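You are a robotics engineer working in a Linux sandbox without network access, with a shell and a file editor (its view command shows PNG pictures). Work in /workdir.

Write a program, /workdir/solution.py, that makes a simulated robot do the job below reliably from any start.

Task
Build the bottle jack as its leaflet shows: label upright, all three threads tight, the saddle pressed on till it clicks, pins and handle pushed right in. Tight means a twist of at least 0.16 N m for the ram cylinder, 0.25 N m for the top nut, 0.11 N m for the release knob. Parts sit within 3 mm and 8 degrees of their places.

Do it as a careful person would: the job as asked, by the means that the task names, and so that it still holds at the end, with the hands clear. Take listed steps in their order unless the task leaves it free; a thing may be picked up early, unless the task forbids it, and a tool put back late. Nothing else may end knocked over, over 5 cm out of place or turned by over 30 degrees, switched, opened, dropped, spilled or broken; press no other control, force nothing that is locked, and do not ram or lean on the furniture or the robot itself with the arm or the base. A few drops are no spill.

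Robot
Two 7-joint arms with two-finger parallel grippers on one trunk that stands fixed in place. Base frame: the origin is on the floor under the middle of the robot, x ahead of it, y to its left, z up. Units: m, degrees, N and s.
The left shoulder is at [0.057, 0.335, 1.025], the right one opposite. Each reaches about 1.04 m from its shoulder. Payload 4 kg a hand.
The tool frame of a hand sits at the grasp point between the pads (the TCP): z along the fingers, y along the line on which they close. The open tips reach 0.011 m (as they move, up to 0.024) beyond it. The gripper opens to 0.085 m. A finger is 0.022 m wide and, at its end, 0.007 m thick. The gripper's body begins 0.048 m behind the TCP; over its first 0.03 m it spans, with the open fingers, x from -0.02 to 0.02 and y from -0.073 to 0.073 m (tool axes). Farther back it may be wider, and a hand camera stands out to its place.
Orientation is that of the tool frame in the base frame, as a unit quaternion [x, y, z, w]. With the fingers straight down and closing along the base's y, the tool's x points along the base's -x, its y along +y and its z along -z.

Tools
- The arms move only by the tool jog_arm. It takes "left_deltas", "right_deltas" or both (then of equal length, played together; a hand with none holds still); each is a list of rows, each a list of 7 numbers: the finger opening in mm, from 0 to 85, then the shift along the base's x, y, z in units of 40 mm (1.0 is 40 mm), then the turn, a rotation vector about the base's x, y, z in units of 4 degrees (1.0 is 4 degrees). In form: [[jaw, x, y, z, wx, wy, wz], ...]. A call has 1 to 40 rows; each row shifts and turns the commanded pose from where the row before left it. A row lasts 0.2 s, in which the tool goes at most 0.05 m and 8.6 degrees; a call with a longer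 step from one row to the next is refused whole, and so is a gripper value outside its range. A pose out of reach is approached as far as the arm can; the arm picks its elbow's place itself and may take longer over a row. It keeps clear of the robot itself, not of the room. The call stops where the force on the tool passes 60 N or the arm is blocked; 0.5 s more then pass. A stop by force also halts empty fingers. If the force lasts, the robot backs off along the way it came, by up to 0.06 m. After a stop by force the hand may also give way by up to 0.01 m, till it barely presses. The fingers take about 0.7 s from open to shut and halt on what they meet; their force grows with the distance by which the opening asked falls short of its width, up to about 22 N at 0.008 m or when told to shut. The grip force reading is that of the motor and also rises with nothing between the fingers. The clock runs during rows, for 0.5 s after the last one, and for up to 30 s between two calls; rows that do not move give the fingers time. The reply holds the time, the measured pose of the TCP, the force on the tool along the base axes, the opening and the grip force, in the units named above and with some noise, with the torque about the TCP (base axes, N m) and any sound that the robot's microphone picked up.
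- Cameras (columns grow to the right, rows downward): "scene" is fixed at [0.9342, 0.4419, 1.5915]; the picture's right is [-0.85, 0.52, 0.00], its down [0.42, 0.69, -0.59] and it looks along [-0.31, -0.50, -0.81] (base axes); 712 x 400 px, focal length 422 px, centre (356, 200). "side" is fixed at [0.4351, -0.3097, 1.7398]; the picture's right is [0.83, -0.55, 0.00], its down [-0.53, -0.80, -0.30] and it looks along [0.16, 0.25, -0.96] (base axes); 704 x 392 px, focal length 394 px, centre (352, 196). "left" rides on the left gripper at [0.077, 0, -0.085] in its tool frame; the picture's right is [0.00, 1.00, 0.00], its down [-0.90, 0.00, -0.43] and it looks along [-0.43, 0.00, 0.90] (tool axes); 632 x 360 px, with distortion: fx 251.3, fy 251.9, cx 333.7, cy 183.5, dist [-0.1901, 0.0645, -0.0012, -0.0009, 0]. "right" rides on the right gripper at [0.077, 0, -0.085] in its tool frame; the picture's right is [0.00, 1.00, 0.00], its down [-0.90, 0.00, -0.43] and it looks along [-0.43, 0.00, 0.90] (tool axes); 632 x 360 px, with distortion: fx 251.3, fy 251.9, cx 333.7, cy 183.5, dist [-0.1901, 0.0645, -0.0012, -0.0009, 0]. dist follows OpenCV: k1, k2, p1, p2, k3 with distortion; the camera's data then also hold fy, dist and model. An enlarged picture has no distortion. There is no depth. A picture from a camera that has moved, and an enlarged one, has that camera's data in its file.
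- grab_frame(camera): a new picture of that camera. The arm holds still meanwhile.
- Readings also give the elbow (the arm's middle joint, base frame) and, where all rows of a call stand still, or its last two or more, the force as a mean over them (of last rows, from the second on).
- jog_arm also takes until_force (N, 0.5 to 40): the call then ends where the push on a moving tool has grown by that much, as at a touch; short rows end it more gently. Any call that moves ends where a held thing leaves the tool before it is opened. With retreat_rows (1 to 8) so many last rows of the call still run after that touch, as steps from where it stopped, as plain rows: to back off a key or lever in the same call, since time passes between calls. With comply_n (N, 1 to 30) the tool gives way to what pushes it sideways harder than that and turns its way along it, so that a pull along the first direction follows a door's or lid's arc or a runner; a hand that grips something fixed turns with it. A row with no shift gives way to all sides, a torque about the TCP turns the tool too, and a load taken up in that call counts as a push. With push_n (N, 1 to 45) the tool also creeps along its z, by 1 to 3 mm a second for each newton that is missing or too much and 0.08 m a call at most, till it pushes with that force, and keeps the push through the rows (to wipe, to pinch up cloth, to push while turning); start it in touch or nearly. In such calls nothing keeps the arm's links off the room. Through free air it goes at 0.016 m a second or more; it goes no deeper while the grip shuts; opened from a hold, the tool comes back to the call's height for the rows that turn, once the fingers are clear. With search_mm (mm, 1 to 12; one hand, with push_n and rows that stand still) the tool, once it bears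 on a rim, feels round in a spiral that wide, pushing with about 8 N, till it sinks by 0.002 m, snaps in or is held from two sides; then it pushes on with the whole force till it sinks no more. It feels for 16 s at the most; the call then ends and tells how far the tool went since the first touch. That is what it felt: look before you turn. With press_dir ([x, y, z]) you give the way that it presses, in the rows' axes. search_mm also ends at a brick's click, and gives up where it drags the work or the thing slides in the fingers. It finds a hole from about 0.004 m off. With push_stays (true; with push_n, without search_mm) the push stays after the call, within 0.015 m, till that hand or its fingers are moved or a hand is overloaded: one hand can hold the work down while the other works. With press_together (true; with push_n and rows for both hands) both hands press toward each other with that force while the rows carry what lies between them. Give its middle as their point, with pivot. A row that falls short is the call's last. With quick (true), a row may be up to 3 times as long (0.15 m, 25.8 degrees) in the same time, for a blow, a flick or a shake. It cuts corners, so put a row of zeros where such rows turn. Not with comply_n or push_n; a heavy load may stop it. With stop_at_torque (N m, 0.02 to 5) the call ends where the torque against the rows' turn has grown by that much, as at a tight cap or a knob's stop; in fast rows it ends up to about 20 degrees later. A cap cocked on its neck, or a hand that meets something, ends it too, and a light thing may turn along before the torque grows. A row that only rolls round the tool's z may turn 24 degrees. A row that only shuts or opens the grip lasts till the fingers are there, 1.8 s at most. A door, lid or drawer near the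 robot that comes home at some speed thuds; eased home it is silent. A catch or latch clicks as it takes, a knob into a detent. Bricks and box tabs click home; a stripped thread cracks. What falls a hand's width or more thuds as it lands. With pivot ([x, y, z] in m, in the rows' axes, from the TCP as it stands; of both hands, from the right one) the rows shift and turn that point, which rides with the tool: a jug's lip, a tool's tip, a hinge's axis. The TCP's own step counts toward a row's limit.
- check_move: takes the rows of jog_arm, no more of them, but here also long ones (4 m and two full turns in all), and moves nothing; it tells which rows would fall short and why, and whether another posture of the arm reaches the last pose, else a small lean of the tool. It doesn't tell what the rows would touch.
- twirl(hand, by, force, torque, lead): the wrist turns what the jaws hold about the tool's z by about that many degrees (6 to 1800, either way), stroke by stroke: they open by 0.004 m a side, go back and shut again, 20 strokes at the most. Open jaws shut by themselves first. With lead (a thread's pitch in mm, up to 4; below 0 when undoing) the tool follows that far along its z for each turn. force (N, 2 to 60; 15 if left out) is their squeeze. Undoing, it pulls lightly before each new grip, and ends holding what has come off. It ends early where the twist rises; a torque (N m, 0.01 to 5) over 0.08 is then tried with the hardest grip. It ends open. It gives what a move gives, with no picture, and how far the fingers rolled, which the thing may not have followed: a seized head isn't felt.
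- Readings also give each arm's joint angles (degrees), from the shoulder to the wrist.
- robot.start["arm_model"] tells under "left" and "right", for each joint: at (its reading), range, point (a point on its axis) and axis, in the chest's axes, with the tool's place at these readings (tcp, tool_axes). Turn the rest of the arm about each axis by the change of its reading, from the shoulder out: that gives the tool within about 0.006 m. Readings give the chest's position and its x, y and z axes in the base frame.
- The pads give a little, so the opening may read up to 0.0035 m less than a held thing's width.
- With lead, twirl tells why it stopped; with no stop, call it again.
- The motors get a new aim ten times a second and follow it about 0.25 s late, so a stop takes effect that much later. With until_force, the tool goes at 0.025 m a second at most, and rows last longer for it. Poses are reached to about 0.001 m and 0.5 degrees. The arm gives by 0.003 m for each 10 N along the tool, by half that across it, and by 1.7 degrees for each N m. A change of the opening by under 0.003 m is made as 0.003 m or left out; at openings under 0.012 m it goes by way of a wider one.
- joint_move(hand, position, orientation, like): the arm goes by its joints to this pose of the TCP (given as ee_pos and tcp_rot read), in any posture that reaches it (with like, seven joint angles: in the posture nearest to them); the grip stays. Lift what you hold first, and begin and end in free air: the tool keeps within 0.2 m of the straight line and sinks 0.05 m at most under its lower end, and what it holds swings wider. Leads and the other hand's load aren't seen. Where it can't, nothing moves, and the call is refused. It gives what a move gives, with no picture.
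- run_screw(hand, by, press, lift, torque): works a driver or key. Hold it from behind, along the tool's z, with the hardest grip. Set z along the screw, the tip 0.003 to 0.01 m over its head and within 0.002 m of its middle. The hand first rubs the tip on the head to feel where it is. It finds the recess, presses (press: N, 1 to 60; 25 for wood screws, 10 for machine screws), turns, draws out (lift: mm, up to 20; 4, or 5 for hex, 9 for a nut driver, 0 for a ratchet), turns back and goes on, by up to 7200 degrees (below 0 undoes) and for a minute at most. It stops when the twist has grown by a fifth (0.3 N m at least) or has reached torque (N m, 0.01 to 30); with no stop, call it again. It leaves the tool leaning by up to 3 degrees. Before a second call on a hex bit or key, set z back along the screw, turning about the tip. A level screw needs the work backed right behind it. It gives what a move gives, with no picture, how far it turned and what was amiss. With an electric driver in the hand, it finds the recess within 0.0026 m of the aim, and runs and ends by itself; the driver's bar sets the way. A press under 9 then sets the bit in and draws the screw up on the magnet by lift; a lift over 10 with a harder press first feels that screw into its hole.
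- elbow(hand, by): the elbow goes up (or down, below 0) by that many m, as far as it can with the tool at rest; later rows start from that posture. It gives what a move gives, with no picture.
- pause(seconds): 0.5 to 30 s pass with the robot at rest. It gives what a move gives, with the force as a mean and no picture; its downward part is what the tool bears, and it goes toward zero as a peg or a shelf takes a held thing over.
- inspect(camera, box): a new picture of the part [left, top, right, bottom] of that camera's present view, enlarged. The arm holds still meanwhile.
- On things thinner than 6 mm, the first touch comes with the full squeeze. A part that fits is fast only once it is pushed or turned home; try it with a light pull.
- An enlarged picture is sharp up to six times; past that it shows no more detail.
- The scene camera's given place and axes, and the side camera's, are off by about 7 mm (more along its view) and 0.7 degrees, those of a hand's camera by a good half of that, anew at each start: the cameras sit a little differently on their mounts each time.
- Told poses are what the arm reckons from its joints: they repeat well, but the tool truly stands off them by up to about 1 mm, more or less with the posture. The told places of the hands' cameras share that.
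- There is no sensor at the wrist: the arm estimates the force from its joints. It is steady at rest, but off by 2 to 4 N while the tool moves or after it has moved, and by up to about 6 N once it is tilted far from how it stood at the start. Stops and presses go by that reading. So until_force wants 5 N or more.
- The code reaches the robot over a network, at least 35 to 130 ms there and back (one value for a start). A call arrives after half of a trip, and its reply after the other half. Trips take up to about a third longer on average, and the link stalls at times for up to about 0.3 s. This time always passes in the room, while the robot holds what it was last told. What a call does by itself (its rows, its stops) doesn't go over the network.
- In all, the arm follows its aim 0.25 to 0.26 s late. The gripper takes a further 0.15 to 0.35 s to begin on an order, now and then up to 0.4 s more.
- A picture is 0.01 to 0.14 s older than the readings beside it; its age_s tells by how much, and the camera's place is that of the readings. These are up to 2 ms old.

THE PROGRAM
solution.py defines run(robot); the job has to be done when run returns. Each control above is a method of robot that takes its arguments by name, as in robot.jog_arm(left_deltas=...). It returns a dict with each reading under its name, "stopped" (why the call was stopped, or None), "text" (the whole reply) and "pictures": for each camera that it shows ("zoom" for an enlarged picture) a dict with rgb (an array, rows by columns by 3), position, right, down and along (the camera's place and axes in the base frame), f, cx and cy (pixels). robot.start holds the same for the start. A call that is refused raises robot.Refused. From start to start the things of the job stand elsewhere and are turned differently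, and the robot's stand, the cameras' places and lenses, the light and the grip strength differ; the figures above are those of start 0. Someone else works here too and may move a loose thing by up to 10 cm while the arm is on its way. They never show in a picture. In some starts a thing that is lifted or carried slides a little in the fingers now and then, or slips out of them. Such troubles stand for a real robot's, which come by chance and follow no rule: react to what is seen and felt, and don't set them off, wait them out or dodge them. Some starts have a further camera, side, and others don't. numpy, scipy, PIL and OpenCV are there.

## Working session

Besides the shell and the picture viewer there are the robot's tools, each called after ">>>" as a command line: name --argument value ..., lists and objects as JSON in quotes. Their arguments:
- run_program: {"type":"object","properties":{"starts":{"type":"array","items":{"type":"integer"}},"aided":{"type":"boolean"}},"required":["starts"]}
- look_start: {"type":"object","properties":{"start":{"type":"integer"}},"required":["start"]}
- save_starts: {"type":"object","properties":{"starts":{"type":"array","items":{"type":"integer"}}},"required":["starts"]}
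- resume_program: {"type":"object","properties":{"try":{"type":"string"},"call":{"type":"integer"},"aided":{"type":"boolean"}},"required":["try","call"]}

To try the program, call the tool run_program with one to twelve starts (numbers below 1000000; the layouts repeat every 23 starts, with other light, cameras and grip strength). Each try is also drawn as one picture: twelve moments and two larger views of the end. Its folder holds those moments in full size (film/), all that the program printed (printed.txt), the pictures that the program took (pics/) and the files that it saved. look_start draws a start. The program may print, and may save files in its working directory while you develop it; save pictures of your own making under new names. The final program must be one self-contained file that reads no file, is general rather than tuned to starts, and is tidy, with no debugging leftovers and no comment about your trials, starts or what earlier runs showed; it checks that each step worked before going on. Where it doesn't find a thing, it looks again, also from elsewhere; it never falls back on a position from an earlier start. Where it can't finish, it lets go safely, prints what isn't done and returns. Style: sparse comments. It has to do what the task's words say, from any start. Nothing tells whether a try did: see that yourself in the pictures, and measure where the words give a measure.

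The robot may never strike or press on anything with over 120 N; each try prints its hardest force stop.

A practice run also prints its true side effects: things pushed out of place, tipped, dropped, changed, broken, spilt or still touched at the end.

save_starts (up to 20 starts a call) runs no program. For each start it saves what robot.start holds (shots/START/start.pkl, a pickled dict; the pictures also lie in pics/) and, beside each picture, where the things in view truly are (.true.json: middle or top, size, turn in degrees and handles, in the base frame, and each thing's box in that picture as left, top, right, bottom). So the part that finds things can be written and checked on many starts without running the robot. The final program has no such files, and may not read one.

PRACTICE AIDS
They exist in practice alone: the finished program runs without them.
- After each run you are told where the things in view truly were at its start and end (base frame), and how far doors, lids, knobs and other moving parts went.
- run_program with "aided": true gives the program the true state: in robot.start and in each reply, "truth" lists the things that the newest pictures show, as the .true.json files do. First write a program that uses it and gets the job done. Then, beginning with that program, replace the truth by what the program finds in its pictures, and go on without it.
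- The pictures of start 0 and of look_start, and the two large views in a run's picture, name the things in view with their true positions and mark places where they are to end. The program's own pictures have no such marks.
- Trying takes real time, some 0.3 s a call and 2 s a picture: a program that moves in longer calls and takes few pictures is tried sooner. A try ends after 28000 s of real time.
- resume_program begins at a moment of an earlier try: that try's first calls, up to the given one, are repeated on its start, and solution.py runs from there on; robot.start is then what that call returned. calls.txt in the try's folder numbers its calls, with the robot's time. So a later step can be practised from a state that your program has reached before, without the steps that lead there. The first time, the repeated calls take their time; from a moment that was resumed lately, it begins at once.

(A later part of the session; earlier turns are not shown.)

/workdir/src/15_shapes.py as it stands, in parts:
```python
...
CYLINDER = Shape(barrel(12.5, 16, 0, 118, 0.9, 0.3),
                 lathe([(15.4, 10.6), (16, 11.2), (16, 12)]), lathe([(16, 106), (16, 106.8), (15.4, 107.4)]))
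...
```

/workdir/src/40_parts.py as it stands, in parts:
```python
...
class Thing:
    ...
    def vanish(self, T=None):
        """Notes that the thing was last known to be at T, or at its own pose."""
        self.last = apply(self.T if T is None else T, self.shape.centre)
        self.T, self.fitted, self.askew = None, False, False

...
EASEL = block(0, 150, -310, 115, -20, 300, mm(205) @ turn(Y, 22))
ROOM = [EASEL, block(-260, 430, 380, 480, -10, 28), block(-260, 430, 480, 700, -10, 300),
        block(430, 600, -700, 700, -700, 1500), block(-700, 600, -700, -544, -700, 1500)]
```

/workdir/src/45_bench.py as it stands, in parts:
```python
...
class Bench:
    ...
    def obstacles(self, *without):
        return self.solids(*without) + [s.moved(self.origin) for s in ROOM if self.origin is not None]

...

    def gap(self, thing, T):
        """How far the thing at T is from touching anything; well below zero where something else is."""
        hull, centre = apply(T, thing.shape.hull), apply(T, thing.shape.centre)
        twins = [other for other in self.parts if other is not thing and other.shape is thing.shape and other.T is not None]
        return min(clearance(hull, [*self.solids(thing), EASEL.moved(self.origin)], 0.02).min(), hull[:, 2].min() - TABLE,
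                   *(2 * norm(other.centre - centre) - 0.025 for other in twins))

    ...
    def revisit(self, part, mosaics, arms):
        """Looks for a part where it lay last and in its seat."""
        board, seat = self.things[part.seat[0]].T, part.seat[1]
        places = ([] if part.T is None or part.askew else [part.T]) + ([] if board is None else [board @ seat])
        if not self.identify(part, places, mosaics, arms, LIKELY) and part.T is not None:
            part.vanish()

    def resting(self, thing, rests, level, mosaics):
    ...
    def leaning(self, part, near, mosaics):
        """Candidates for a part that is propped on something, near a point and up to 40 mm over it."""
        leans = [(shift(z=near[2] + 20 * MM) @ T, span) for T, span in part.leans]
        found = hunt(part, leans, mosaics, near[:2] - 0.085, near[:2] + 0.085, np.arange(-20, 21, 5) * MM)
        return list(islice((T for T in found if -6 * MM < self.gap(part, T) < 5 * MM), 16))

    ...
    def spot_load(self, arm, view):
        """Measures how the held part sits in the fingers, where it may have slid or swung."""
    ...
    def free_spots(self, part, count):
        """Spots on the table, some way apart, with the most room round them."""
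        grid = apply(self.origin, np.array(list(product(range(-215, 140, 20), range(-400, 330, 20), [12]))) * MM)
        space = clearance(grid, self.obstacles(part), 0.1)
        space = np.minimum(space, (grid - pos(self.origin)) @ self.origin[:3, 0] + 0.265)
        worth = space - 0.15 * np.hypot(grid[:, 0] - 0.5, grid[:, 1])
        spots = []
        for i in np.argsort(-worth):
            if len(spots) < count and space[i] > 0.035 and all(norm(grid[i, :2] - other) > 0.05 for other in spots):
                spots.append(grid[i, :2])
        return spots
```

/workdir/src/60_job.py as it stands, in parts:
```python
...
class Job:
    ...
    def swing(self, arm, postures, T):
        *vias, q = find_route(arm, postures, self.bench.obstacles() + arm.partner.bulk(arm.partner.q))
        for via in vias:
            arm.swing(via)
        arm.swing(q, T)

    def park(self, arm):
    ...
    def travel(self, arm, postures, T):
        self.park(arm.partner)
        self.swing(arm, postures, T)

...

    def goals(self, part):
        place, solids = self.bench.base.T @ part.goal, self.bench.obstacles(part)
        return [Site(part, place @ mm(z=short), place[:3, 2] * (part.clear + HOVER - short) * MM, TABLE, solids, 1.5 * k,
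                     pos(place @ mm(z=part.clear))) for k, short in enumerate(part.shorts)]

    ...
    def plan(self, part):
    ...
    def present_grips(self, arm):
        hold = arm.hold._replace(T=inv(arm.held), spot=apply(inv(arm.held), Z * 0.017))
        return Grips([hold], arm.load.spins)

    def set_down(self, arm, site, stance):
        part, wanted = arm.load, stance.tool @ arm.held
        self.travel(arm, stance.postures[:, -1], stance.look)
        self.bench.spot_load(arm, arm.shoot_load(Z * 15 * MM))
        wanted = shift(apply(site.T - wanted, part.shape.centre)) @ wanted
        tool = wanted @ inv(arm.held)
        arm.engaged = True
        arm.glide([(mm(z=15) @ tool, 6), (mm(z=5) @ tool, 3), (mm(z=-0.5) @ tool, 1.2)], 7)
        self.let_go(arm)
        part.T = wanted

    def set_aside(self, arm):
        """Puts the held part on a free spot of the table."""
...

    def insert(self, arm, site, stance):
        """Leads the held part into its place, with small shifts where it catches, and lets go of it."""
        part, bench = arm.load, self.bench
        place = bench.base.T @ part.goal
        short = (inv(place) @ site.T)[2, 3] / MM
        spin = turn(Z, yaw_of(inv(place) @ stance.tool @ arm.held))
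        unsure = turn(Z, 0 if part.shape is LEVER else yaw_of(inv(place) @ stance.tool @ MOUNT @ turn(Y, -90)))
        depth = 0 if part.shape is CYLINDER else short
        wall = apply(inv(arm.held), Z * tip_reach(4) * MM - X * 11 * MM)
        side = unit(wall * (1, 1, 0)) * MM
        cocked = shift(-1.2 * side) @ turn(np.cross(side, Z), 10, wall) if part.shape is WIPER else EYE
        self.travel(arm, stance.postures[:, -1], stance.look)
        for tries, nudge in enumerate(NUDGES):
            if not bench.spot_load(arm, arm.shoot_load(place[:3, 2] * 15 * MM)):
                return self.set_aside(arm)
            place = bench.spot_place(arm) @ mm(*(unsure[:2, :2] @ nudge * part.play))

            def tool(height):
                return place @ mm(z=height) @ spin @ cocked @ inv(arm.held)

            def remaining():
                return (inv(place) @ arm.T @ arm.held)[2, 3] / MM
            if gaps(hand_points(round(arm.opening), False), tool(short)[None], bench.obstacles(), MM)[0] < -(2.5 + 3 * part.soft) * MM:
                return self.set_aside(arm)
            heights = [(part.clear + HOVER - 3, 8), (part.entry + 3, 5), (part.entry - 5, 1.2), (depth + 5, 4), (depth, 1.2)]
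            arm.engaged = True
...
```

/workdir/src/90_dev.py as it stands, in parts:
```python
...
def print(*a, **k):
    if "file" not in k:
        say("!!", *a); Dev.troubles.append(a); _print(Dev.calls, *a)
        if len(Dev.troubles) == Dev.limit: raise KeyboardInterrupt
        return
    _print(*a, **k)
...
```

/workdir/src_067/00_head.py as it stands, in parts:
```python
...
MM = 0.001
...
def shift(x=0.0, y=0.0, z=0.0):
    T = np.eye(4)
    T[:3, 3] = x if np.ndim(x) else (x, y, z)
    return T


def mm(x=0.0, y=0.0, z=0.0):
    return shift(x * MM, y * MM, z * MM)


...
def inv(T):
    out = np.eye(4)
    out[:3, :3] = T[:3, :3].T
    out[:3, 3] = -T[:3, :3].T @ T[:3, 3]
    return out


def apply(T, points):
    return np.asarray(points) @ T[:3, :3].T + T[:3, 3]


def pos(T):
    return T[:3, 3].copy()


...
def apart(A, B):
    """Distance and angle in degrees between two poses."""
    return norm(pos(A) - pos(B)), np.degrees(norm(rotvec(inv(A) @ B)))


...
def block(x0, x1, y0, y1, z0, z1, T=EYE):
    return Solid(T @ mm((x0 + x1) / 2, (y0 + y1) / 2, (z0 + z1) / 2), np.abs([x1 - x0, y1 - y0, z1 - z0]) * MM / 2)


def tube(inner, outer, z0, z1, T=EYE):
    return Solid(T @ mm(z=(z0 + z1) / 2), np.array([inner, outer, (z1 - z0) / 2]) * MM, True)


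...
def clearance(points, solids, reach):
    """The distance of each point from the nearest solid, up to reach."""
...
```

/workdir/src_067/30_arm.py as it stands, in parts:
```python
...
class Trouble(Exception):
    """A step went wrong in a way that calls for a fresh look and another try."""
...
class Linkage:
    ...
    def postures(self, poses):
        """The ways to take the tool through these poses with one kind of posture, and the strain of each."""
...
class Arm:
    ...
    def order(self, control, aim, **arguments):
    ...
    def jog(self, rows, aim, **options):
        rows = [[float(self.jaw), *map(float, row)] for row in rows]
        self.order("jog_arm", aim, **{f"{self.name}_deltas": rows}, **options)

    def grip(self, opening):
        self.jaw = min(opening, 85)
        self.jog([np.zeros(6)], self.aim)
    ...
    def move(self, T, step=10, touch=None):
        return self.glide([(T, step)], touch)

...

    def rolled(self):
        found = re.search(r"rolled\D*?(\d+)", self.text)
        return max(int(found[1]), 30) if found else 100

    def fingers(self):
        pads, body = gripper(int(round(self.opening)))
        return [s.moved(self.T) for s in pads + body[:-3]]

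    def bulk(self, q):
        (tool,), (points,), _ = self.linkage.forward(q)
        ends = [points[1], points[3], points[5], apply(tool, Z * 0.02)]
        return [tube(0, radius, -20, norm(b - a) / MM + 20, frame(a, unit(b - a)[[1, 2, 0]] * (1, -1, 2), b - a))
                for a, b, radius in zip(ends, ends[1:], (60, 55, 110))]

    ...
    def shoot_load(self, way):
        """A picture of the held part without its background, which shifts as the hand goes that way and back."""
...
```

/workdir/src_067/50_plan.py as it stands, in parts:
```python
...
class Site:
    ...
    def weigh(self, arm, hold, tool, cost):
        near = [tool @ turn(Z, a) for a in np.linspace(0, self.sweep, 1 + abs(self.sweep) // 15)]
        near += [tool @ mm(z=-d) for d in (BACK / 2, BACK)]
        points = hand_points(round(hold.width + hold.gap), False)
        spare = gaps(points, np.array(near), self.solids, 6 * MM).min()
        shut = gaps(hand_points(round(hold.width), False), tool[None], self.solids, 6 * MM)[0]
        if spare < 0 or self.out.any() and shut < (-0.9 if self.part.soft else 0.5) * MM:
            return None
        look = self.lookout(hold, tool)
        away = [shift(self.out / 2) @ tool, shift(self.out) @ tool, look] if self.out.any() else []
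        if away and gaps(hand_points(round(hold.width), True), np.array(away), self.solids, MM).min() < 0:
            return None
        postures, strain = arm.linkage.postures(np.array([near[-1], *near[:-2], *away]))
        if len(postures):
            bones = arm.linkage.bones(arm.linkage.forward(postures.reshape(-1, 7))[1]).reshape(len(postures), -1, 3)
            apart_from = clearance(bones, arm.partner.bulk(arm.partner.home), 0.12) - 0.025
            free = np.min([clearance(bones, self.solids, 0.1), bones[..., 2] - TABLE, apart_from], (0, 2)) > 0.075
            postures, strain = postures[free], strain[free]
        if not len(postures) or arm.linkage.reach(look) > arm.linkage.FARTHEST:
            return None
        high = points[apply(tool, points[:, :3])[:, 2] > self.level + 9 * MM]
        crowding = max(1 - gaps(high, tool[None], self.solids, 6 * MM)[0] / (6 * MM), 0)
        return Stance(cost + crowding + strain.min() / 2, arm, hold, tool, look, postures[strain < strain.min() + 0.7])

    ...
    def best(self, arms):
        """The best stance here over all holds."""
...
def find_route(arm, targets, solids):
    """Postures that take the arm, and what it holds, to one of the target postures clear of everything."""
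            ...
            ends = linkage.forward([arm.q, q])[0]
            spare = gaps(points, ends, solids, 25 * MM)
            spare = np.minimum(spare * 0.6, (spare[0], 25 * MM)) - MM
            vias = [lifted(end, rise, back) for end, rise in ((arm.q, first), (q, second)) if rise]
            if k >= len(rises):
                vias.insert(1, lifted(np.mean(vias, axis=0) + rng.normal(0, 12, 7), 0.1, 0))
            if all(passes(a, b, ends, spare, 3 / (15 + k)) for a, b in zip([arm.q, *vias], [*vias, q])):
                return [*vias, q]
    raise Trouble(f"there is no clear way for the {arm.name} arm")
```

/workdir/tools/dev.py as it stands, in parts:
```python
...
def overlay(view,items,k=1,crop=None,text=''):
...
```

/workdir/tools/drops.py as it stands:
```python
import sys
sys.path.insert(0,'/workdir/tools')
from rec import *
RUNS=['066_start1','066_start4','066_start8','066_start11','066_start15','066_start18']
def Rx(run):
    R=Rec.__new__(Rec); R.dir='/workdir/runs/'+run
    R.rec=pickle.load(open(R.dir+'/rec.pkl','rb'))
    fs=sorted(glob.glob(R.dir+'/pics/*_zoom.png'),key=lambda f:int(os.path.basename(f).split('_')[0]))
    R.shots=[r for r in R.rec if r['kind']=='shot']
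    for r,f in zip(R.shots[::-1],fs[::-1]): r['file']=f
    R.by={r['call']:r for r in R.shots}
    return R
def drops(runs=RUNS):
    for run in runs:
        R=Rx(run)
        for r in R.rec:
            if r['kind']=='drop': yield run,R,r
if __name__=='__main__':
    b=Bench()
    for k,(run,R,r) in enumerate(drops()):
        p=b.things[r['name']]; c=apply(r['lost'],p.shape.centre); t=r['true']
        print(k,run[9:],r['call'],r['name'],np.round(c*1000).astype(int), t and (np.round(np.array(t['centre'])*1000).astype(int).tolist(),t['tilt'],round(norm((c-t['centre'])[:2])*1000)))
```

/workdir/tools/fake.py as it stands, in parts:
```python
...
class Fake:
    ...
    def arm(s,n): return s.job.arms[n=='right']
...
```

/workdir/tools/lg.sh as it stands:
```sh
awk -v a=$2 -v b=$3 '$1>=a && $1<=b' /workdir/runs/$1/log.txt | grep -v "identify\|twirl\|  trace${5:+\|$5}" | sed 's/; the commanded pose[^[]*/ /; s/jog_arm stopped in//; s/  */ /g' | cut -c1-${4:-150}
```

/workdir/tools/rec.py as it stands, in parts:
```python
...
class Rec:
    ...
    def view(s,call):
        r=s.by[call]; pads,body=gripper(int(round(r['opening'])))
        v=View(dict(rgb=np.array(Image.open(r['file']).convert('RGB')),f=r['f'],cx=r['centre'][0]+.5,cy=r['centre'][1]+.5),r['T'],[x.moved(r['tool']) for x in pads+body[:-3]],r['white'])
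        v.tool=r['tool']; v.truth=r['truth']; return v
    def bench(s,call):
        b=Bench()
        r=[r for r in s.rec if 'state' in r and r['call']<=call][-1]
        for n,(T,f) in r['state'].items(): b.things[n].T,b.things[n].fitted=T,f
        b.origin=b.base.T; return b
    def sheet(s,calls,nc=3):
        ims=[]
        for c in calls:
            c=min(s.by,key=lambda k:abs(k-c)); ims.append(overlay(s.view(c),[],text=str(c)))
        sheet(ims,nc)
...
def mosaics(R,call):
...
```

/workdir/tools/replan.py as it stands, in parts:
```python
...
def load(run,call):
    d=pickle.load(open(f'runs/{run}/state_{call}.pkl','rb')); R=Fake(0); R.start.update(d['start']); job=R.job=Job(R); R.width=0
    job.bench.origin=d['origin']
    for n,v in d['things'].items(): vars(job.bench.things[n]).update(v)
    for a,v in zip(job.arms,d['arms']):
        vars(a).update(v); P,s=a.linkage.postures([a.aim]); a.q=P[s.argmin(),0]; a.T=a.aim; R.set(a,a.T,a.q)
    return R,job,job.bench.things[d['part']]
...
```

```bash
cd /workdir && python3 - <<'E'
import sys; sys.path.insert(0,'tools'); from ed import *
sub('30_arm.py','''        self.order("jog_arm", aim, **{f"{self.name}_deltas": rows}, **options)
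''','''        self.order("jog_arm", aim, **{f"{self.name}_deltas": rows}, **options)
        if "out of reach" in self.text:
            self.stop, self.aim = "fell short", self.T
''','''    def rolled(self):''','''    def slid_from(self, held):
        """Whether the held part now sits so differently in the fingers that the hand needs another stance."""
        distance, turned = apart(inv(held), inv(self.held))
        return not self.load.soft and (distance > 5 * MM or turned > 4)

    def rolled(self):''')
sub('60_job.py','''        *vias, q = find_route(arm, postures, self.bench.obstacles() + arm.partner.bulk(arm.partner.q))
        for via in vias:
            arm.swing(via)
        arm.swing(q, T)
''','''        solids = self.bench.obstacles() + arm.partner.bulk(arm.partner.q)
        for escape in (Z, Z - X, Z - X):
            route = find_route(arm, postures, solids)
            if route:
                for via in route[:-1]:
                    arm.swing(via)
                return arm.swing(route[-1], T)
            arm.move(shift(escape * 30 * MM) @ arm.aim, 8, 12)
        raise Trouble(f"there is no clear way for the {arm.name} arm")
''','''    def goals(self, part):''','''    def goals(self, part, grips=None):''',
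'''pos(place @ mm(z=part.clear))) for''','''pos(place @ mm(z=part.clear)), grips) for''',
'''        part, wanted = arm.load, stance.tool @ arm.held
        self.travel(arm, stance.postures[:, -1], stance.look)
        self.bench.spot_load(arm, arm.shoot_load(Z * 15 * MM))
''','''        part, held, wanted = arm.load, arm.held, stance.tool @ arm.held
        self.travel(arm, stance.postures[:, -1], stance.look)
        self.bench.spot_load(arm, arm.shoot_load(Z * 15 * MM))
        if arm.slid_from(held):
            return self.set_aside(arm)
''','''    def insert(self, arm, site, stance):''','''    def offer_anew(self, arm):
        """Finds another way into the jack for a part that has slid in the fingers."""
        site = min(self.goals(arm.load, self.present_grips(arm)), key=lambda site: site.toll + site.best([arm]).cost)
        stance = site.best([arm])
        return self.insert(arm, site, stance) if stance.cost < np.inf else self.set_aside(arm)

    def insert(self, arm, site, stance):''',
'''        part, bench = arm.load, self.bench
        place = bench.base.T @ part.goal
''','''        part, bench, held = arm.load, self.bench, arm.held
        place = bench.base.T @ part.goal
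''','''                return self.set_aside(arm)
            place = bench.spot_place''','''                return self.set_aside(arm)
            if arm.slid_from(held):
                return self.offer_anew(arm)
            place = bench.spot_place''')
sub('50_plan.py','''    raise Trouble(f"there is no clear way for the {arm.name} arm")''','''    return None''')
E
grep -n "CHAOS\|!!" runs/067_start28/log.txt | cut -c1-130;  grep -n "ram \|ram:" runs/067_start28/log.txt | grep -v cylinder | cut -c1-200 | head -40
```

```text
82: 241   476 CHAOS ram cylinder [568.2 264.2 804.3]
83: 241   476 !! ram cylinder: chaos
142: 483   989 CHAOS ram [680.6  87.7 911.2]
143: 483   989 !! ram: chaos
154: 547  1092 !! ram: the ram is not where it was seen
165: 600  1171 !! ram: the ram is not where it was seen
192: 763  1378 !! ram: the ram is not where it was seen
225: 964  1556 !! Stopped because the ram is nowhere to be seen. Not done: ram, top nut, wiper ring, saddle, plunger, lever, post 
11:  41    19  identify ram 0.71  rough [0.74] zoom [0.71] [625.9 160.7 820.5] yaw 9 t0 e[-2.1 -0.3  0.5] y-80 t0
139: 470   965 PLAN ram to goal right tilt 15/15 w24 cost 1.4 0s
140: 475   973  spot ram s0.74/0.74x1 moved [ 1.9 -0.9 -0. ] e[-0.2 -1.2  0.5] y-80 t0
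142: 483   989 CHAOS ram [680.6  87.7 911.2]
143: 483   989 !! ram: chaos
144: 515  1025  identify ram 0  rough [0.14] zoom [] 
146: 519  1025  identify ram 0  rough [0.13] zoom [] 
147: 523  1025  identify ram 0.44  rough [0.78, 0.76, 0.38, 0.3] zoom [0.44, 0.44] [ 367.  -410.7  751.9] yaw 135 t90 e[-253.  -470.7  -44.1] y102 t90
148: 531  1025  identify ram 0 askew rough [0.44, 0.39, 0.35, 0.34] zoom [0.33, 0.28, 0.18, 0.29] 
152: 535  1025 PLAN ram to stop [ 585.1 -132.4  752. ] right tilt 0/0 w24 cost 11.1 1s
153: 547  1092  spot ram s0.28/0.28x10 
154: 547  1092 !! ram: the ram is not where it was seen
155: 572  1106  identify ram 0  rough [0.09] zoom [] 
157: 574  1106  identify ram 0  rough [0.13] zoom [] 
158: 582  1106  identify ram 0  rough [0.38, 0.37, 0.37, 0.36] zoom [0.25, 0.22, 0.32, 0.26] 
159: 584  1106  identify ram 0.47 askew rough [0.47, 0.41, 0.4, 0.38] zoom [0.47] [ 372.6 -414.2  755.9] yaw 171 t95 e[-247.4 -474.2  -40.1] y102 t90
163: 588  1106 PLAN ram to goal right tilt 35/60 w24 cost 5.4 1s
164: 600  1171  spot ram s0.14/0.14x10 
165: 600  1171 !! ram: the ram is not where it was seen
166: 634  1213  identify ram 0  rough [0.05] zoom [] 
168: 634  1213  identify ram 0  rough [0.13] zoom [] 
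169: 642  1213  identify ram 0  rough [0.47, 0.41, 0.34, 0.33] zoom [0.26, 0.28, 0.25, 0.23] 
170: 650  1213  identify ram 0 askew rough [0.34, 0.33, 0.32, 0.27] zoom [0.31, 0.3, 0.23, 0.21] 
174: 676  1255  identify ram 0  rough [0.11] zoom [] 
176: 678  1255  identify ram 0  rough [0.13] zoom [] 
177: 686  1255  identify ram 0  rough [0.47, 0.46, 0.45, 0.41] zoom [0.37, 0.33, 0.35, 0.27] 
178: 694  1255  identify ram 0 askew rough [0.55, 0.54, 0.54, 0.53] zoom [0.37, 0.34, 0.38, 0.34] 
182: 726  1299  identify ram 0  rough [0.15] zoom [] 
184: 728  1299  identify ram 0  rough [0.11] zoom [] 
185: 736  1299  identify ram 0  rough [0.5, 0.49, 0.37, 0.31] zoom [0.28, 0.29, 0.29, 0.22] 
186: 742  1299  identify ram 0.47 askew rough [0.81, 0.65, 0.54, 0.51] zoom [0.47, 0.33, 0.11] [ 366.  -407.8  763.4] yaw -9 t85 e[-254.  -467.8  -32.6] y102 t90
190: 746  1299 PLAN ram to goal right tilt 40/45 w24 cost 4.6 0s
191: 763  1378  spot ram s0.3/0.3x10 
192: 763  1378 !! ram: the ram is not where it was seen
193: 786  1387  identify ram 0  rough [0.08] zoom [] 
195: 788  1387  identify ram 0  rough [0.12] zoom [] 
196: 796  1387  identify ram 0  rough [0.37, 0.37, 0.36, 0.35] zoom [0.3, 0.22, 0.29, 0.2] 
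197: 804  1387  identify ram 0 askew rough [0.41, 0.39, 0.36, 0.35] zoom [0.34, 0.28, 0.31, 0.3] 
201: 850  1470  identify ram 0  rough [0.05] zoom [] 
203: 852  1470  identify ram 0  rough [0.14] zoom [] 
```

```bash
cd /workdir && export OMP_NUM_THREADS=1 OPENBLAS_NUM_THREADS=1; python3 - <<'E'
import sys; sys.path.insert(0,'tools')
from drops import Rx
from rec import *
R=Rx('067_start28'); ms=mosaics(R,515)
ims=[Image.fromarray(m.rgb).crop((250,100,1325,825)).resize((940,634)) for m in ms]
sheet(ims,2)
print([ (t['name'],t['centre'],t['tilt'],t['yaw']) for t in R.by[519]['truth'] if 'ram' in t['name'] or 'board' in t['name']])
E
```

```text
[('jack ram', [0.62, 0.06, 0.796], 90, 102.0), ('ram cylinder', [0.691, -0.064, 0.815], 0, 158.0), ('jack parts board', [0.647, -0.367, 0.759], 0, -83.0)]
```

View /tmp/m.png

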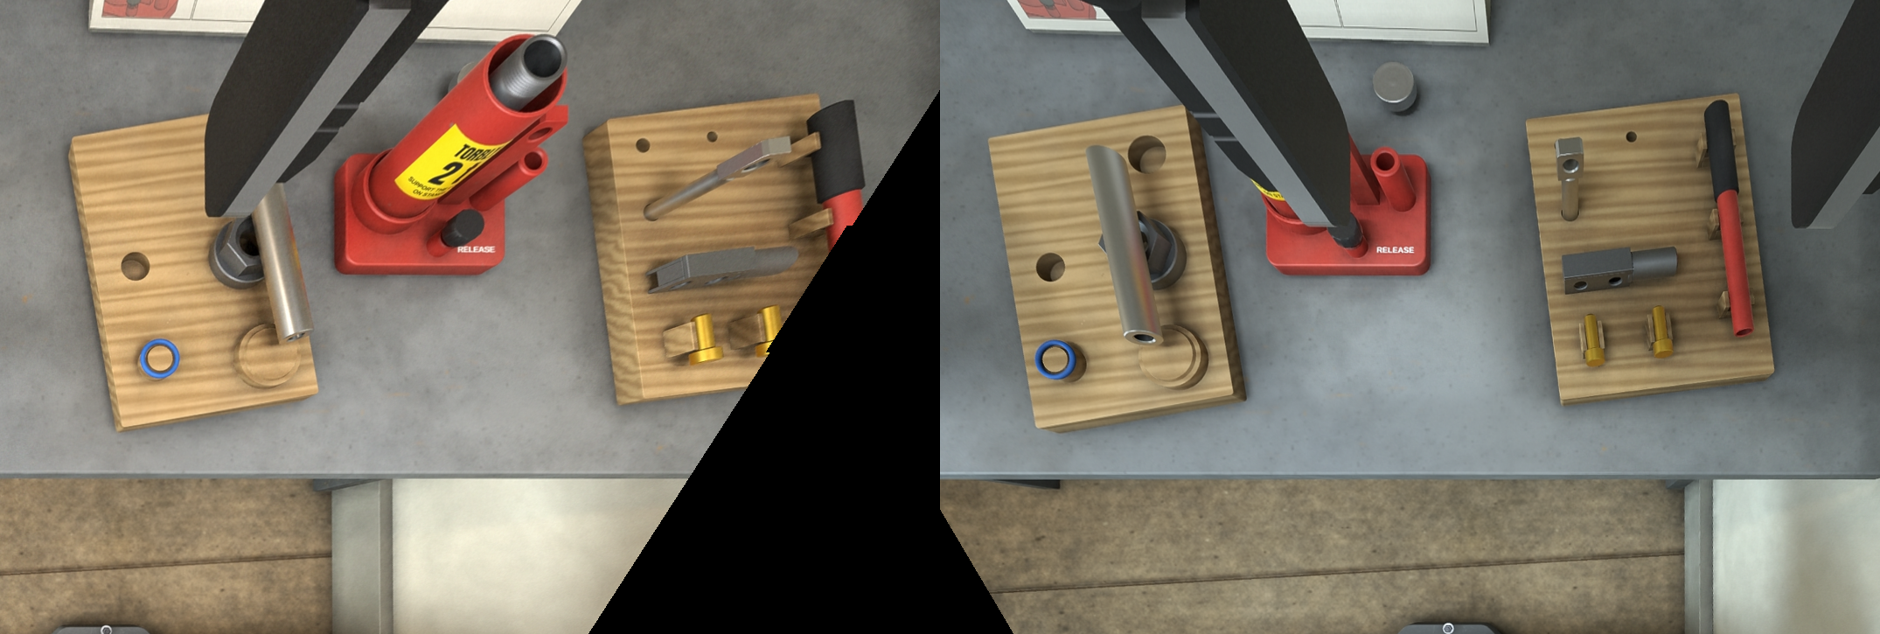

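```bash
cd /workdir && export OMP_NUM_THREADS=1 OPENBLAS_NUM_THREADS=1; python3 - <<'E'
import glob,json,numpy as np
job={'tank o-ring','oil tank','jack ram','wiper ring','pump plunger','pump lever','clevis pin','jack handle','ram cylinder','top nut','jack saddle','release knob','jack parts board','jack base'}
for d in sorted(glob.glob('shots/*'),key=lambda s:int(s.split('/')[1]))[:23]:
    th={}
    for f in glob.glob(d+'/**/*.true.json',recursive=True):
        j=json.load(open(f)); j=j['things'] if isinstance(j,dict) else j
        for t in j: th[t['name']]=t
    if 'jack base' not in th: print(d,'nobase'); continue
    b=th['jack base']; a=np.radians(b['yaw']+90); R=np.array([[np.cos(a),-np.sin(a)],[np.sin(a),np.cos(a)]]); o=np.array(b['centre'][:2])+R@(0.01,0.034)
    print(d[6:],np.round(o*1000).astype(int),round(b['yaw']+90),[(n,np.round((np.array(t['centre'][:2])-o)@R*1000).astype(int).tolist(),np.round(np.array(t['size'])*1000).astype(int).tolist()) for n,t in th.items() if n not in job])
E
grep -n "CHAOS\|!!\|oil tank" runs/067_start35/log.txt | cut -c1-170 | head -20
```

```text
shots/0 nobase
shots/1 nobase
shots/2 nobase
shots/3 nobase
4 [599  -6] 0 [('paste tin', [-40, 432], [48, 46, 19])]
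5 [699 -56] 0 []
6 [699  44] 0 []
7 [699 -56] 0 []
8 [599  44] 0 [('paste tin', [-40, 432], [48, 46, 19])]
9 [699  -6] 0 [('o-ring carton', [-140, 432], [70, 50, 20])]
10 [699  -6] 0 []
11 [649 -56] 0 []
12 [699  -6] 0 [('o-ring carton', [-140, 432], [70, 50, 20])]
13 [599 -56] 0 []
14 [599  -6] 0 []
15 [ 599 -106] 0 []
16 [699  -6] 0 [('o-ring carton', [-140, 432], [70, 50, 20])]
shots/17 nobase
shots/18 nobase
19 [599  44] 0 [('o-ring carton', [-140, 432], [70, 50, 20])]
10:  40    17  identify oil tank 0  rough [0.04] zoom [] 
21:  54    17  identify oil tank 0.73  rough [0.82, 0.17, 0.13, 0.13] zoom [0.73] [741.7 337.6 790. ] yaw -159 t0 e[ 2.7 -0.4 -0. ] y142 t0
32: 102   132 CHAOS release knob [ 583.4 -114.3  835.5]
33: 102   132 !! release knob: chaos
120: 387   844 INSTALL oil tank
121: 387   844 PLAN oil tank to goal left tilt 15/15 w55.6 cost 4.5 0s
122: 396   861  spot oil tank s0.62/0.63x10 moved [-2.  -0.7  0. ] e[ 0.7 -1.1  0. ] y142 t0
125: 402   871 CHAOS oil tank [ 665.3  345.4 1019.6]
126: 402   871 !! oil tank: chaos
127: 435   912  identify oil tank 0  rough [0.02] zoom [] 
128: 435   912  identify oil tank 0  rough [0.16] zoom [] 
130: 437   912  identify oil tank 0.77  rough [0.72, 0.72, 0.48, 0.37] zoom [0.77] [742.4 362.4 768. ] yaw -62 t90 e[ 2.4 -0.6  0. ] y120 t90
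131: 445   912  identify oil tank 0 askew rough [0.71, 0.69, 0.69, 0.61] zoom [0.72, 0.7, 0.7, 0.71] 
133: 445   912 !! oil tank: there is no way to take the oil tank to its place
135: 469   938  identify oil tank 0.69  rough [0.74, 0.06] zoom [0.69] [742.1 362.7 768. ] yaw -61 t90 e[ 2.1 -0.3  0. ] y120 t90
137: 469   938 !! oil tank: there is no way to take the oil tank to its place
139: 493   950  identify oil tank 0.72  rough [0.7, 0.03] zoom [0.72] [742.  362.3 768. ] yaw -61 t90 e[ 2.  -0.7  0. ] y120 t90
141: 493   950 !! oil tank: there is no way to take the oil tank to its place
143: 517   961  identify oil tank 0.7  rough [0.71, 0.07] zoom [0.7] [742.6 363.1 768. ] yaw -61 t90 e[2.6 0.1 0. ] y120 t90
145: 517   961 !! oil tank: there is no way to take the oil tank to its place
```

```bash
cd /workdir && export OMP_NUM_THREADS=1 OPENBLAS_NUM_THREADS=1; python3 - <<'E'
import sys; sys.path.insert(0,'tools')
from drops import Rx
from rec import *
ims=[]
for run in ['067_start35','067_start28','067_start44']:
    ims.append(Image.open(sorted(glob.glob(f'runs/{run}/film/*'))[-1]).convert('RGB').resize((712,400)))
for s in (5,13,15): ims.append(Image.open(glob.glob(f'shots/{s}/pics/*scene.png')[0]).convert('RGB').resize((712,400)))
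sheet(ims,3)
R=Rx('067_start35'); d=pickle.load(open('runs/067_start35/state_445.pkl','rb')); print(d['origin'][:3,3])
E
```

```text
[ 0.699 -0.007  0.74 ]
```

View /tmp/m.png

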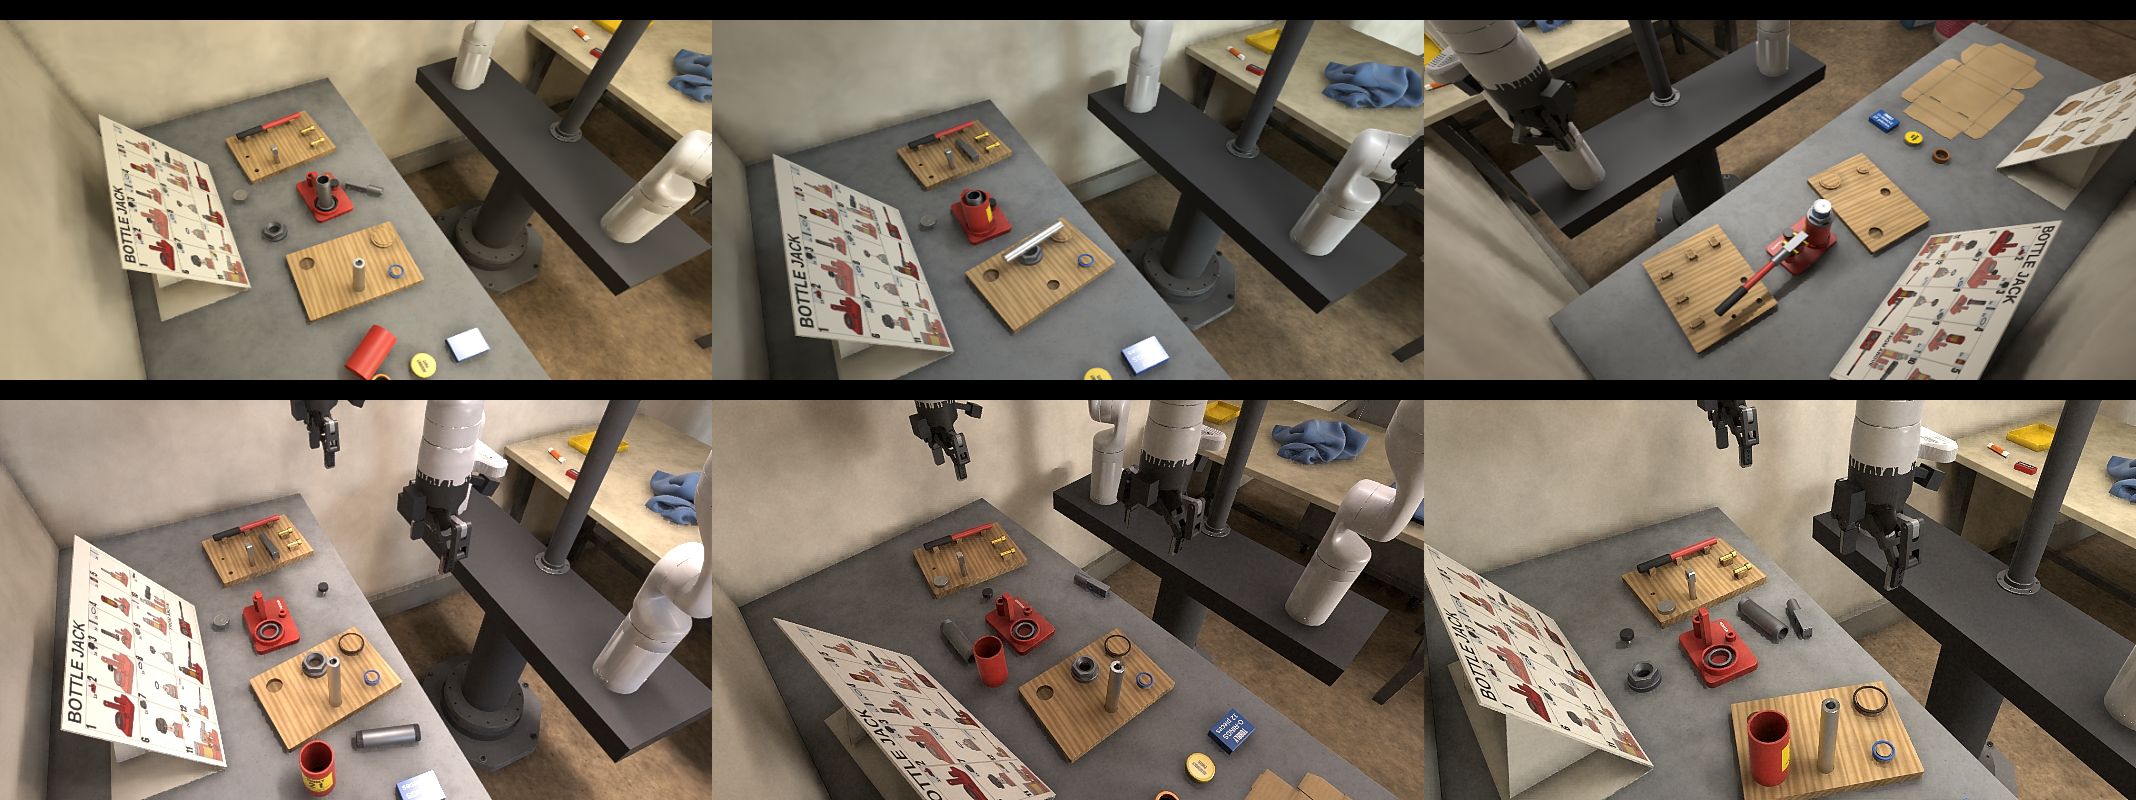

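```bash
cd /workdir && export OMP_NUM_THREADS=1 OPENBLAS_NUM_THREADS=1; python3 - <<'E'
import sys; sys.path.insert(0,'tools'); from ed import *
sub('40_parts.py','''ROOM = [EASEL, block(-260, 430, 380, 480, -10, 28), block(-260, 430, 480, 700, -10, 300),
        block(430''','''FRONT = -265
ROOM = [EASEL, [tube(0, radius, -10, 26, mm(x, 432)) for x, radius in ((-140, 50), (-40, 31), (60, 27))],
        block(FRONT, 430, 500, 700, -10, 300), block(430''',
'''        """Notes that the thing was last known to be at T, or at its own pose."""
        self.last = apply(self.T if T is None else T, self.shape.centre)
''','''        """Notes that the thing is gone, and from where if it left the hand or the jack at T."""
        if T is not None or self.last is None:
            self.last = apply(self.T if T is None else T, self.shape.centre)
''')
sub('40_parts.py','ROOM = [EASEL, [tube(0, radius, -10, 26, mm(x, 432)) for x, radius in ((-140, 50), (-40, 31), (60, 27))],','ROOM = [EASEL, *(tube(0, radius, -10, 26, mm(x, 432)) for x, radius in ((-140, 50), (-40, 31), (60, 27))),',
 'block(FRONT, 430, 500, 700, -10, 300), block(430, 600, -700, 700, -700, 1500), block(-700','block(FRONT, 430, 500, 700, -10, 300), block(430, 600, -700, 700, -700, 1500),\n        block(-700')
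sub('45_bench.py','''        """How far the thing at T is from touching anything; well below zero where something else is."""
        hull, centre = apply(T, thing.shape.hull), apply(T, thing.shape.centre)
''','''        """How far the thing at T is from touching anything; well below zero where it cannot be."""
        hull, centre = apply(T, thing.shape.hull), apply(T, thing.shape.centre)
        if self.inland(centre) < 0:
            return -1
''','''    def gap(self, thing, T):''','''    def inland(self, points):
        """How far the points are from the table's front edge."""
        return apply(inv(self.origin), points)[..., 0] - FRONT * MM

    def gap(self, thing, T):''',
'''        space = clearance(grid, self.obstacles(part), 0.1)
        space = np.minimum(space, (grid - pos(self.origin)) @ self.origin[:3, 0] + 0.265)
''','''        space = np.minimum(clearance(grid, self.obstacles(part), 0.1), self.inland(grid))
''','''up to 40 mm over it."""
        leans = [(shift(z=near[2] + 20 * MM) @ T, span) for T, span in part.leans]''','''up to 50 mm over it."""
        leans = [(shift(z=near[2] + 25 * MM) @ T, span) for T, span in part.leans]''','np.arange(-20, 21, 5)','np.arange(-25, 26, 5)')
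sub('60_job.py','''        part.vanish()
        part.offered''','''        part.vanish(part.T)
        part.offered''','''        part.vanish()
        raise Trouble(f"the {part.name} is not on''','''        part.vanish(part.T)
        raise Trouble(f"the {part.name} is not on''')
E
tail -8 src/40_parts.py; grep -n "no way" runs/067_start44/log.txt | cut -c1-80; ls runs/067_start44/state_*.pkl | tr '\n' ' '; cat > /tmp/t.py <<'E'
import sys,time; sys.path.insert(0,'tools')
from replan import *
for a in sys.argv[1:]:
    run,call=a.split(':'); R,job,part=load(run,int(call)); t=time.time()
    try: m=job.plan(part); print(a,part.name,(apply(inv(job.bench.origin),part.centre)*1000).round(),round(m.total,1),m.pick.arm.name,m.end.target is not None,round(time.time()-t))
    except Trouble as e: print(a,e,(apply(inv(job.bench.origin),part.centre)*1000).round(),part.T[:3,2].round(2),round(time.time()-t))
E
python3 /tmp/t.py 067_start35:445
```

```text
# Seen from the base: the leaflet on its easel, the things at the far end of the bench and the walls.
EASEL = block(0, 150, -310, 115, -20, 300, mm(205) @ turn(Y, 22))
FRONT = -265
ROOM = [EASEL, *(tube(0, radius, -10, 26, mm(x, 432)) for x, radius in ((-140, 50), (-40, 31), (60, 27))),
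        block(FRONT, 430, 500, 700, -10, 300), block(430, 600, -700, 700, -700, 1500),
        block(-700, 600, -700, -544, -700, 1500)]
125: 386   807 !! oil tank: there is no way to take the oil tank to its place
129: 410   834 !! oil tank: there is no way to take the oil tank to its place
133: 434   847 !! oil tank: there is no way to take the oil tank to its place
runs/067_start44/state_1023.pkl runs/067_start44/state_1052.pkl runs/067_start44/state_1054.pkl runs/067_start44/state_1074.pkl runs/067_start44/state_1088.pkl runs/067_start44/state_1106.pkl runs/067_start44/state_1119.pkl runs/067_start44/state_1146.pkl runs/067_start44/state_14.pkl runs/067_start44/state_151.pkl runs/067_start44/state_178.pkl runs/067_start44/state_201.pkl runs/067_start44/state_214.pkl runs/067_start44/state_247.pkl runs/067_start44/state_285.pkl runs/067_start44/state_311.pkl runs/067_start44/state_329.pkl runs/067_start44/state_344.pkl runs/067_start44/state_386.pkl runs/067_start44/state_410.pkl runs/067_start44/state_434.pkl runs/067_start44/state_458.pkl runs/067_start44/state_490.pkl runs/067_start44/state_519.pkl runs/067_start44/state_63.pkl runs/067_start44/state_687.pkl runs/067_start44/state_720.pkl runs/067_start44/state_722.pkl runs/067_start44/state_735.pkl runs/067_start44/state_776.pkl runs/067_start44/state_813.pkl runs/067_start44/state_828.pkl runs/067_start44/state_858.pkl runs/067_start44/state_878.pkl runs/067_start44/state_90.pkl runs/067_start44/state_900.pkl runs/067_start44/state_918.pkl runs/067_start44/state_929.pkl runs/067_start44/state_955.pkl runs/067_start44/state_976.pkl runs/067_start44/state_978.pkl runs/067_start44/state_988.pkl 067_start35:445 oil tank [ 42. 369.  28.] 20.0 left False 1
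```

```bash
cd /workdir && export OMP_NUM_THREADS=1 OPENBLAS_NUM_THREADS=1; python3 /tmp/t.py 067_start44:386 067_start44:410 067_start44:434 067_start44:458; sed -n 112,146p runs/067_start44/log.txt | cut -c1-170 | grep -v "squeeze\|  base"; sh tools/lg.sh 067_start40 240 570 150 "trace\|  base\|squeeze" | cut -c1-150 | head -70
```

```text
067_start44:386 oil tank [ 11. 340.  28.] 6.5 left False 1
067_start44:410 oil tank [ 11. 341.  28.] 6.6 left False 1
067_start44:434 oil tank [ 11. 341.  28.] 6.5 left False 1
067_start44:458 oil tank [ 11. 341.  28.] 6.2 left False 1
 329   743 INSTALL oil tank
 329   743 PLAN oil tank to goal left tilt 15/15 w55.6 cost 0.4 0s
 339   764  spot oil tank s0.77/0.77x1 moved [-1.1  1.  -0. ] e[-0.   0.5 -0. ] y112 t0
 344   775    jog_arm  ['heard: thud'] [[1.9, 0.6, -0.7]]
 344   775 CHAOS oil tank [530.2 286.1 927.5]
 344   775 !! oil tank: chaos
 374   807  identify oil tank 0  rough [0.08] zoom [] 
 374   807  identify oil tank 0  rough [0.18] zoom [] 
 378   807   label -92 True False
 378   807  identify oil tank 0.71  rough [0.79, 0.79, 0.54, 0.35] zoom [0.71, 0.71] [610.8 283.7 768. ] yaw -92 t90 e[ 0.8 -1.3 -0. ] y88 t90
 386   807  identify oil tank 0 askew rough [0.79, 0.79, 0.72, 0.35] zoom [0.71, 0.71, 0.7, 0.7] 
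 386   807 survey 31s missing []
 386   807 !! oil tank: there is no way to take the oil tank to its place
 410   834   label -92 True False
 410   834  identify oil tank 0.7  rough [0.82, 0.07] zoom [0.7] [611.  283.8 768. ] yaw -92 t90 e[ 1.  -1.2 -0. ] y88 t90
 410   834 survey 13s missing []
 410   834 !! oil tank: there is no way to take the oil tank to its place
 434   847   label -92 True False
 434   847  identify oil tank 0.69  rough [0.81, 0.07] zoom [0.69] [610.9 284.1 768. ] yaw -92 t90 e[ 0.9 -0.9 -0. ] y88 t90
 434   847 survey 14s missing []
 434   847 !! oil tank: there is no way to take the oil tank to its place
 458   861   label -92 True False
 458   861  identify oil tank 0.72  rough [0.78, 0.08] zoom [0.72] [610.9 284.1 768. ] yaw -92 t90 e[ 0.9 -0.9 -0. ] y88 t90
 458   861 survey 16s missing []
 458   861 PLAN oil tank to stop [444.8 -96.7 740. ] left tilt 22/75 w55.6 cost 11.7 2s
 474   910  spot oil tank s0.74/0.74x1 moved [-1.1  0.4 -0. ] e[-0.2 -0.5 -0. ] y88 t90
 487   935   load oil tank True s0.66/0.66x1 slid [-0.3 -0.1 -0.1] [ 0.  -0.1 -0. ] e[1.  0.6 0.1] y-7 t0
 488   938   let go at [-154.9  -40.9  -22.7] F [-5.9  0.1 -1.8]
 490   941 PLAN oil tank to goal right tilt 0/0 w55.6 cost 0.4 0s
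 502   970  spot oil tank s0.73/0.73x1 moved [-1.  -0.6  0. ] e[-0.2 -0.3  0. ] y-7 t0
 514   989   load oil tank True s0.58/0.61x14 slid [ 0.1 -0.  -0.1] [ 0.1  0.  -0. ] e[-0.4  0.4 -0.1] y-99 t0
 241 490 row 21 (left hand): touch [] [[-0.9, -1.4, -1.5]]
 246 497 row 2 (left hand): the held thing left the tool [] [[-1.0, 0.7, -0.3]]
 246 497 bear 25 [1.4] 5 [1.2 0.2 -2.6][-4 4 17] [0.5 0.3 -1.0][0 2 1]
 248 500 press O-ring 25 5.3
 250 500 height O-ring 0.0 e[-1.2 -1. -2. ] y156 t7
 250 500 INSTALL ram cylinder
 250 500 PLAN ram cylinder to goal right tilt 45/45 w31.8 cost 1.9 0s
 260 524 spot ram cylinder s0.78/0.78x1 moved [-0.5 -0.6 -0. ] e[-0.5 0.3 -0.2] y-91 t90
 273 546 load ram cylinder True s0.36/0.51x14 slid [ 3.1 -0. 7.2] [ 0.1 -4.2 -0.5] e[ 2.2 -0.1 -5.4] y-179 t1
 275 546 place s0.66/0.66x1 [-0. -0.1 -0. ] [0. 0. 0.]
 276 550 row 15 (right hand): touch [] [[2.1, 0.2, -0.4]]
 276 550 stuck at [ 0.8 -0.6 8.4] entry 14
 276 550 let go at [ 0.8 -0.6 8.4] F [ 2.1 0.2 -0.4]
 278 553 finish
 286 562 height ram cylinder None s0.1/0.12x3 e[-49.4 6.2 40.6] y-37 t116
 286 562 !! ram cylinder: the ram cylinder is not on the jack
 319 590 survey 28s missing []
 319 590 PLAN ram cylinder to goal left tilt 20/45 w31.8 cost 2.1 0s
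 334 645 spot ram cylinder s0.65/0.65x1 moved [-0.7 -0.5 -0.6] e[-0.5 0.1 0.1] y-37 t116
 345 662 load ram cylinder True s0.49/0.49x14 slid [-0.5 0. 0.1] [ 0.3 0.5 -0.3] e[ 0. -0.1 1. ] y104 t180
 347 662 place s0.67/0.67x1 [0.1 0.1 0. ] [0. 0. 0.]
 348 666 row 11 (left hand): touch [] [[-0.1, 0.6, -3.8]]
 348 666 stuck at [-0.4 0.6 12.8] entry 14
 354 672 load ram cylinder True s0.52/0.52x14 slid [-0.2 -0. 0.1] [ 0. 0.1 -0.1] e[0.6 0.4 1.8] y104 t180
 356 672 place s0.63/0.63x1 [ 0.1 0.4 -0. ] [0. 0. 0.]
 357 676 row 11 (left hand): touch [] [[-0.7, -1.2, -1.0]]
 357 676 stuck at [ 1.6 -1.3 14.7] entry 14
 362 679 load ram cylinder True s0.52/0.52x14 slid [-0.2 -0. 0.1] [-0.1 0. 0.1] e[ 0.4 -1.3 0.5] y104 t180
 364 679 place s0.66/0.66x1 [ 0. 0.2 -0. ] [0. 0. 0.]
 375 700 load ram cylinder True s0.44/0.46x14 slid [0. 0.1 0.1] [-0.3 -0.4 0.2] e[-0.8 -0.5 -0.4] y-87 t91
 376 703 let go at [-214.1 1.1 -1. ] F [-0.1 -1.2 -2.3]
 378 707 PLAN ram cylinder to goal right tilt 30/60 w31.8 cost 2.7 0s
 392 740 spot ram cylinder s0.6/0.6x10 moved [ 0.3 1.8 -0. ] e[-0.8 0.4 -0.2] y-90 t90
 396 749 joint_move stopped (right hand): the held thing left the tool [] []
 397 751 !! ram cylinder: the ram cylinder is no longer in the fingers
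 432 761 survey 38s missing []
 432 761 PLAN ram cylinder to stop [442.8 -35. 756. ] left tilt 15/0 w31.8 cost 13.6 1s
 444 817 spot ram cylinder s0.66/0.66x1 moved [-0.2 -1. -0. ] e[ 0.2 -0.3 0.8] y-92 t90
 454 830 load ram cylinder True s0.59/0.65x14 slid [-0.4 0. 0. ] [-0. -0.6 0. ] e[ 0.1 -0.6 -0.2] y-60 t90
 455 833 let go at [-206.3 -28.1 -0.3] F [-0.7 1.4 -1.4]
 457 837 PLAN ram cylinder to goal left tilt 45/45 w31.8 cost 2.3 0s
 467 856 spot ram cylinder s0.53/0.53x10 moved [ 2.5 -3. -0. ] e[0.4 0.5 0.8] y-60 t90
 480 881 load ram cylinder True s0.42/0.52x14 slid [ 3.4 -0.1 7.1] [ 0.1 -2.4 0.1] e[ 1.5 -2.3 -3.6] y-150 t0
 482 881 place s0.59/0.59x1 [-0.2 0.3 0. ] [0. 0. 0.]
 483 885 row 13 (left hand): touch [] [[-0.2, -1.8, -0.7]]
 483 885 stuck at [-0.1 0.1 9.7] entry 14
 489 891 load ram cylinder True s0.55/0.57x14 slid [-0.1 -0. -0.1] [ 0.1 0.9 -0.1] e[ 1.6 -2.2 -3.6] y-150 t1
 491 891 place s0.64/0.64x1 [-0.1 0.1 0. ] [0. 0. 0.]
 492 895 row 14 (left hand): touch [] [[0.1, -1.2, -3.4]]
 492 895 stuck at [ 1.3 -1.9 10. ] entry 14
 498 901 load ram cylinder True s0.51/0.55x14 slid [-0.2 0. -0.1] [0. 0.9 0. ] e[ 2.2 -1.8 -3.2] y-150 t2
 500 901 place s0.65/0.65x1 [-0.1 0. 0. ] [0. 0. 0.]
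 501 905 row 12 (left hand): touch [] [[1.5, -0.7, -3.9]]
 501 905 stuck at [-1.3 1.7 10.5] entry 14
 507 912 load ram cylinder True s0.55/0.56x14 slid [-0.3 0. -0.2] [-0.1 1.4 0.2] e[ 1.4 -2.2 -3.2] y-150 t3
 509 912 place s0.63/0.63x1 [-0.2 0. -0. ] [0. 0. 0.]
 510 915 row 11 (left hand): touch [] [[-0.2, 0.2, -1.7]]
 510 915 stuck at [-0.9 0.3 11.1] entry 14
 516 921 load ram cylinder True s0.58/0.58x14 slid [-0.2 0. -0.1] [0. 0.7 0. ] e[ 2.1 -1.9 -2.2] y-150 t3
 518 921 place s0.62/0.62x1 [-0.2 0.2 -0. ] [0. 0. 0.]
 519 926 row 13 (left hand): touch [] [[-1.3, 0.2, -1.6]]
 519 926 stuck at [ 1. 1.3 11.3] entry 14
 525 931 load ram cylinder True s0.55/0.55x14 slid [ 0.1 0. -0. ] [-0. 0.5 0.1] e[ 1.7 -2.5 -2.8] y-150 t3
 527 931 place s0.65/0.65x1 [-0.1 0. 0. ] [0. 0. 0.]
 528 935 row 13 (left hand): touch [] [[0.7, -1.1, -3.5]]
 528 935 stuck at [ 0.7 -1.2 11.1] entry 14
 534 941 load ram cylinder True s0.52/0.52x14 slid [-0.1 0. -0.1] [ 0.2 1.3 -0.2] e[ 1.4 -2.6 -3. ] y-150 t6
 536 941 place s0.56/0.56x1 [-0. 0.2 0. ] [0. 0. 0.]
 537 945 row 12 (left hand): touch [] [[1.4, 0.3, -4.2]]
 537 945 stuck at [ 0. -1.7 8.8] entry 14
```

```bash
cd /workdir && export OMP_NUM_THREADS=1 OPENBLAS_NUM_THREADS=1; cat > /tmp/t2.py <<'E'
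import sys; sys.path.insert(0,'tools')
from drops import Rx
from rec import *
R=Rx('067_start40'); ims=[]
loads=[r for r in R.rec if r['kind']=='load' and r['name']=='ram cylinder']
for c in (273,480):
    i=[k for k,r in enumerate(loads) if r['call']==c][0]; r=loads[i]; v=R.view(c)
    ims.append(overlay(v,[],text=str(c)))
    ims.append(overlay(v,[(CYLINDER,v.tool@r['held'])],text='planned'))
    if c==480: ims.append(overlay(v,[(CYLINDER,v.tool@loads[i+1]['held'])],text='fitted'))
    else: ims.append(overlay(R.view(260),[],text='260'))
sheet(ims,3)
E
python3 /tmp/t2.py
```

```text
(no output)
```

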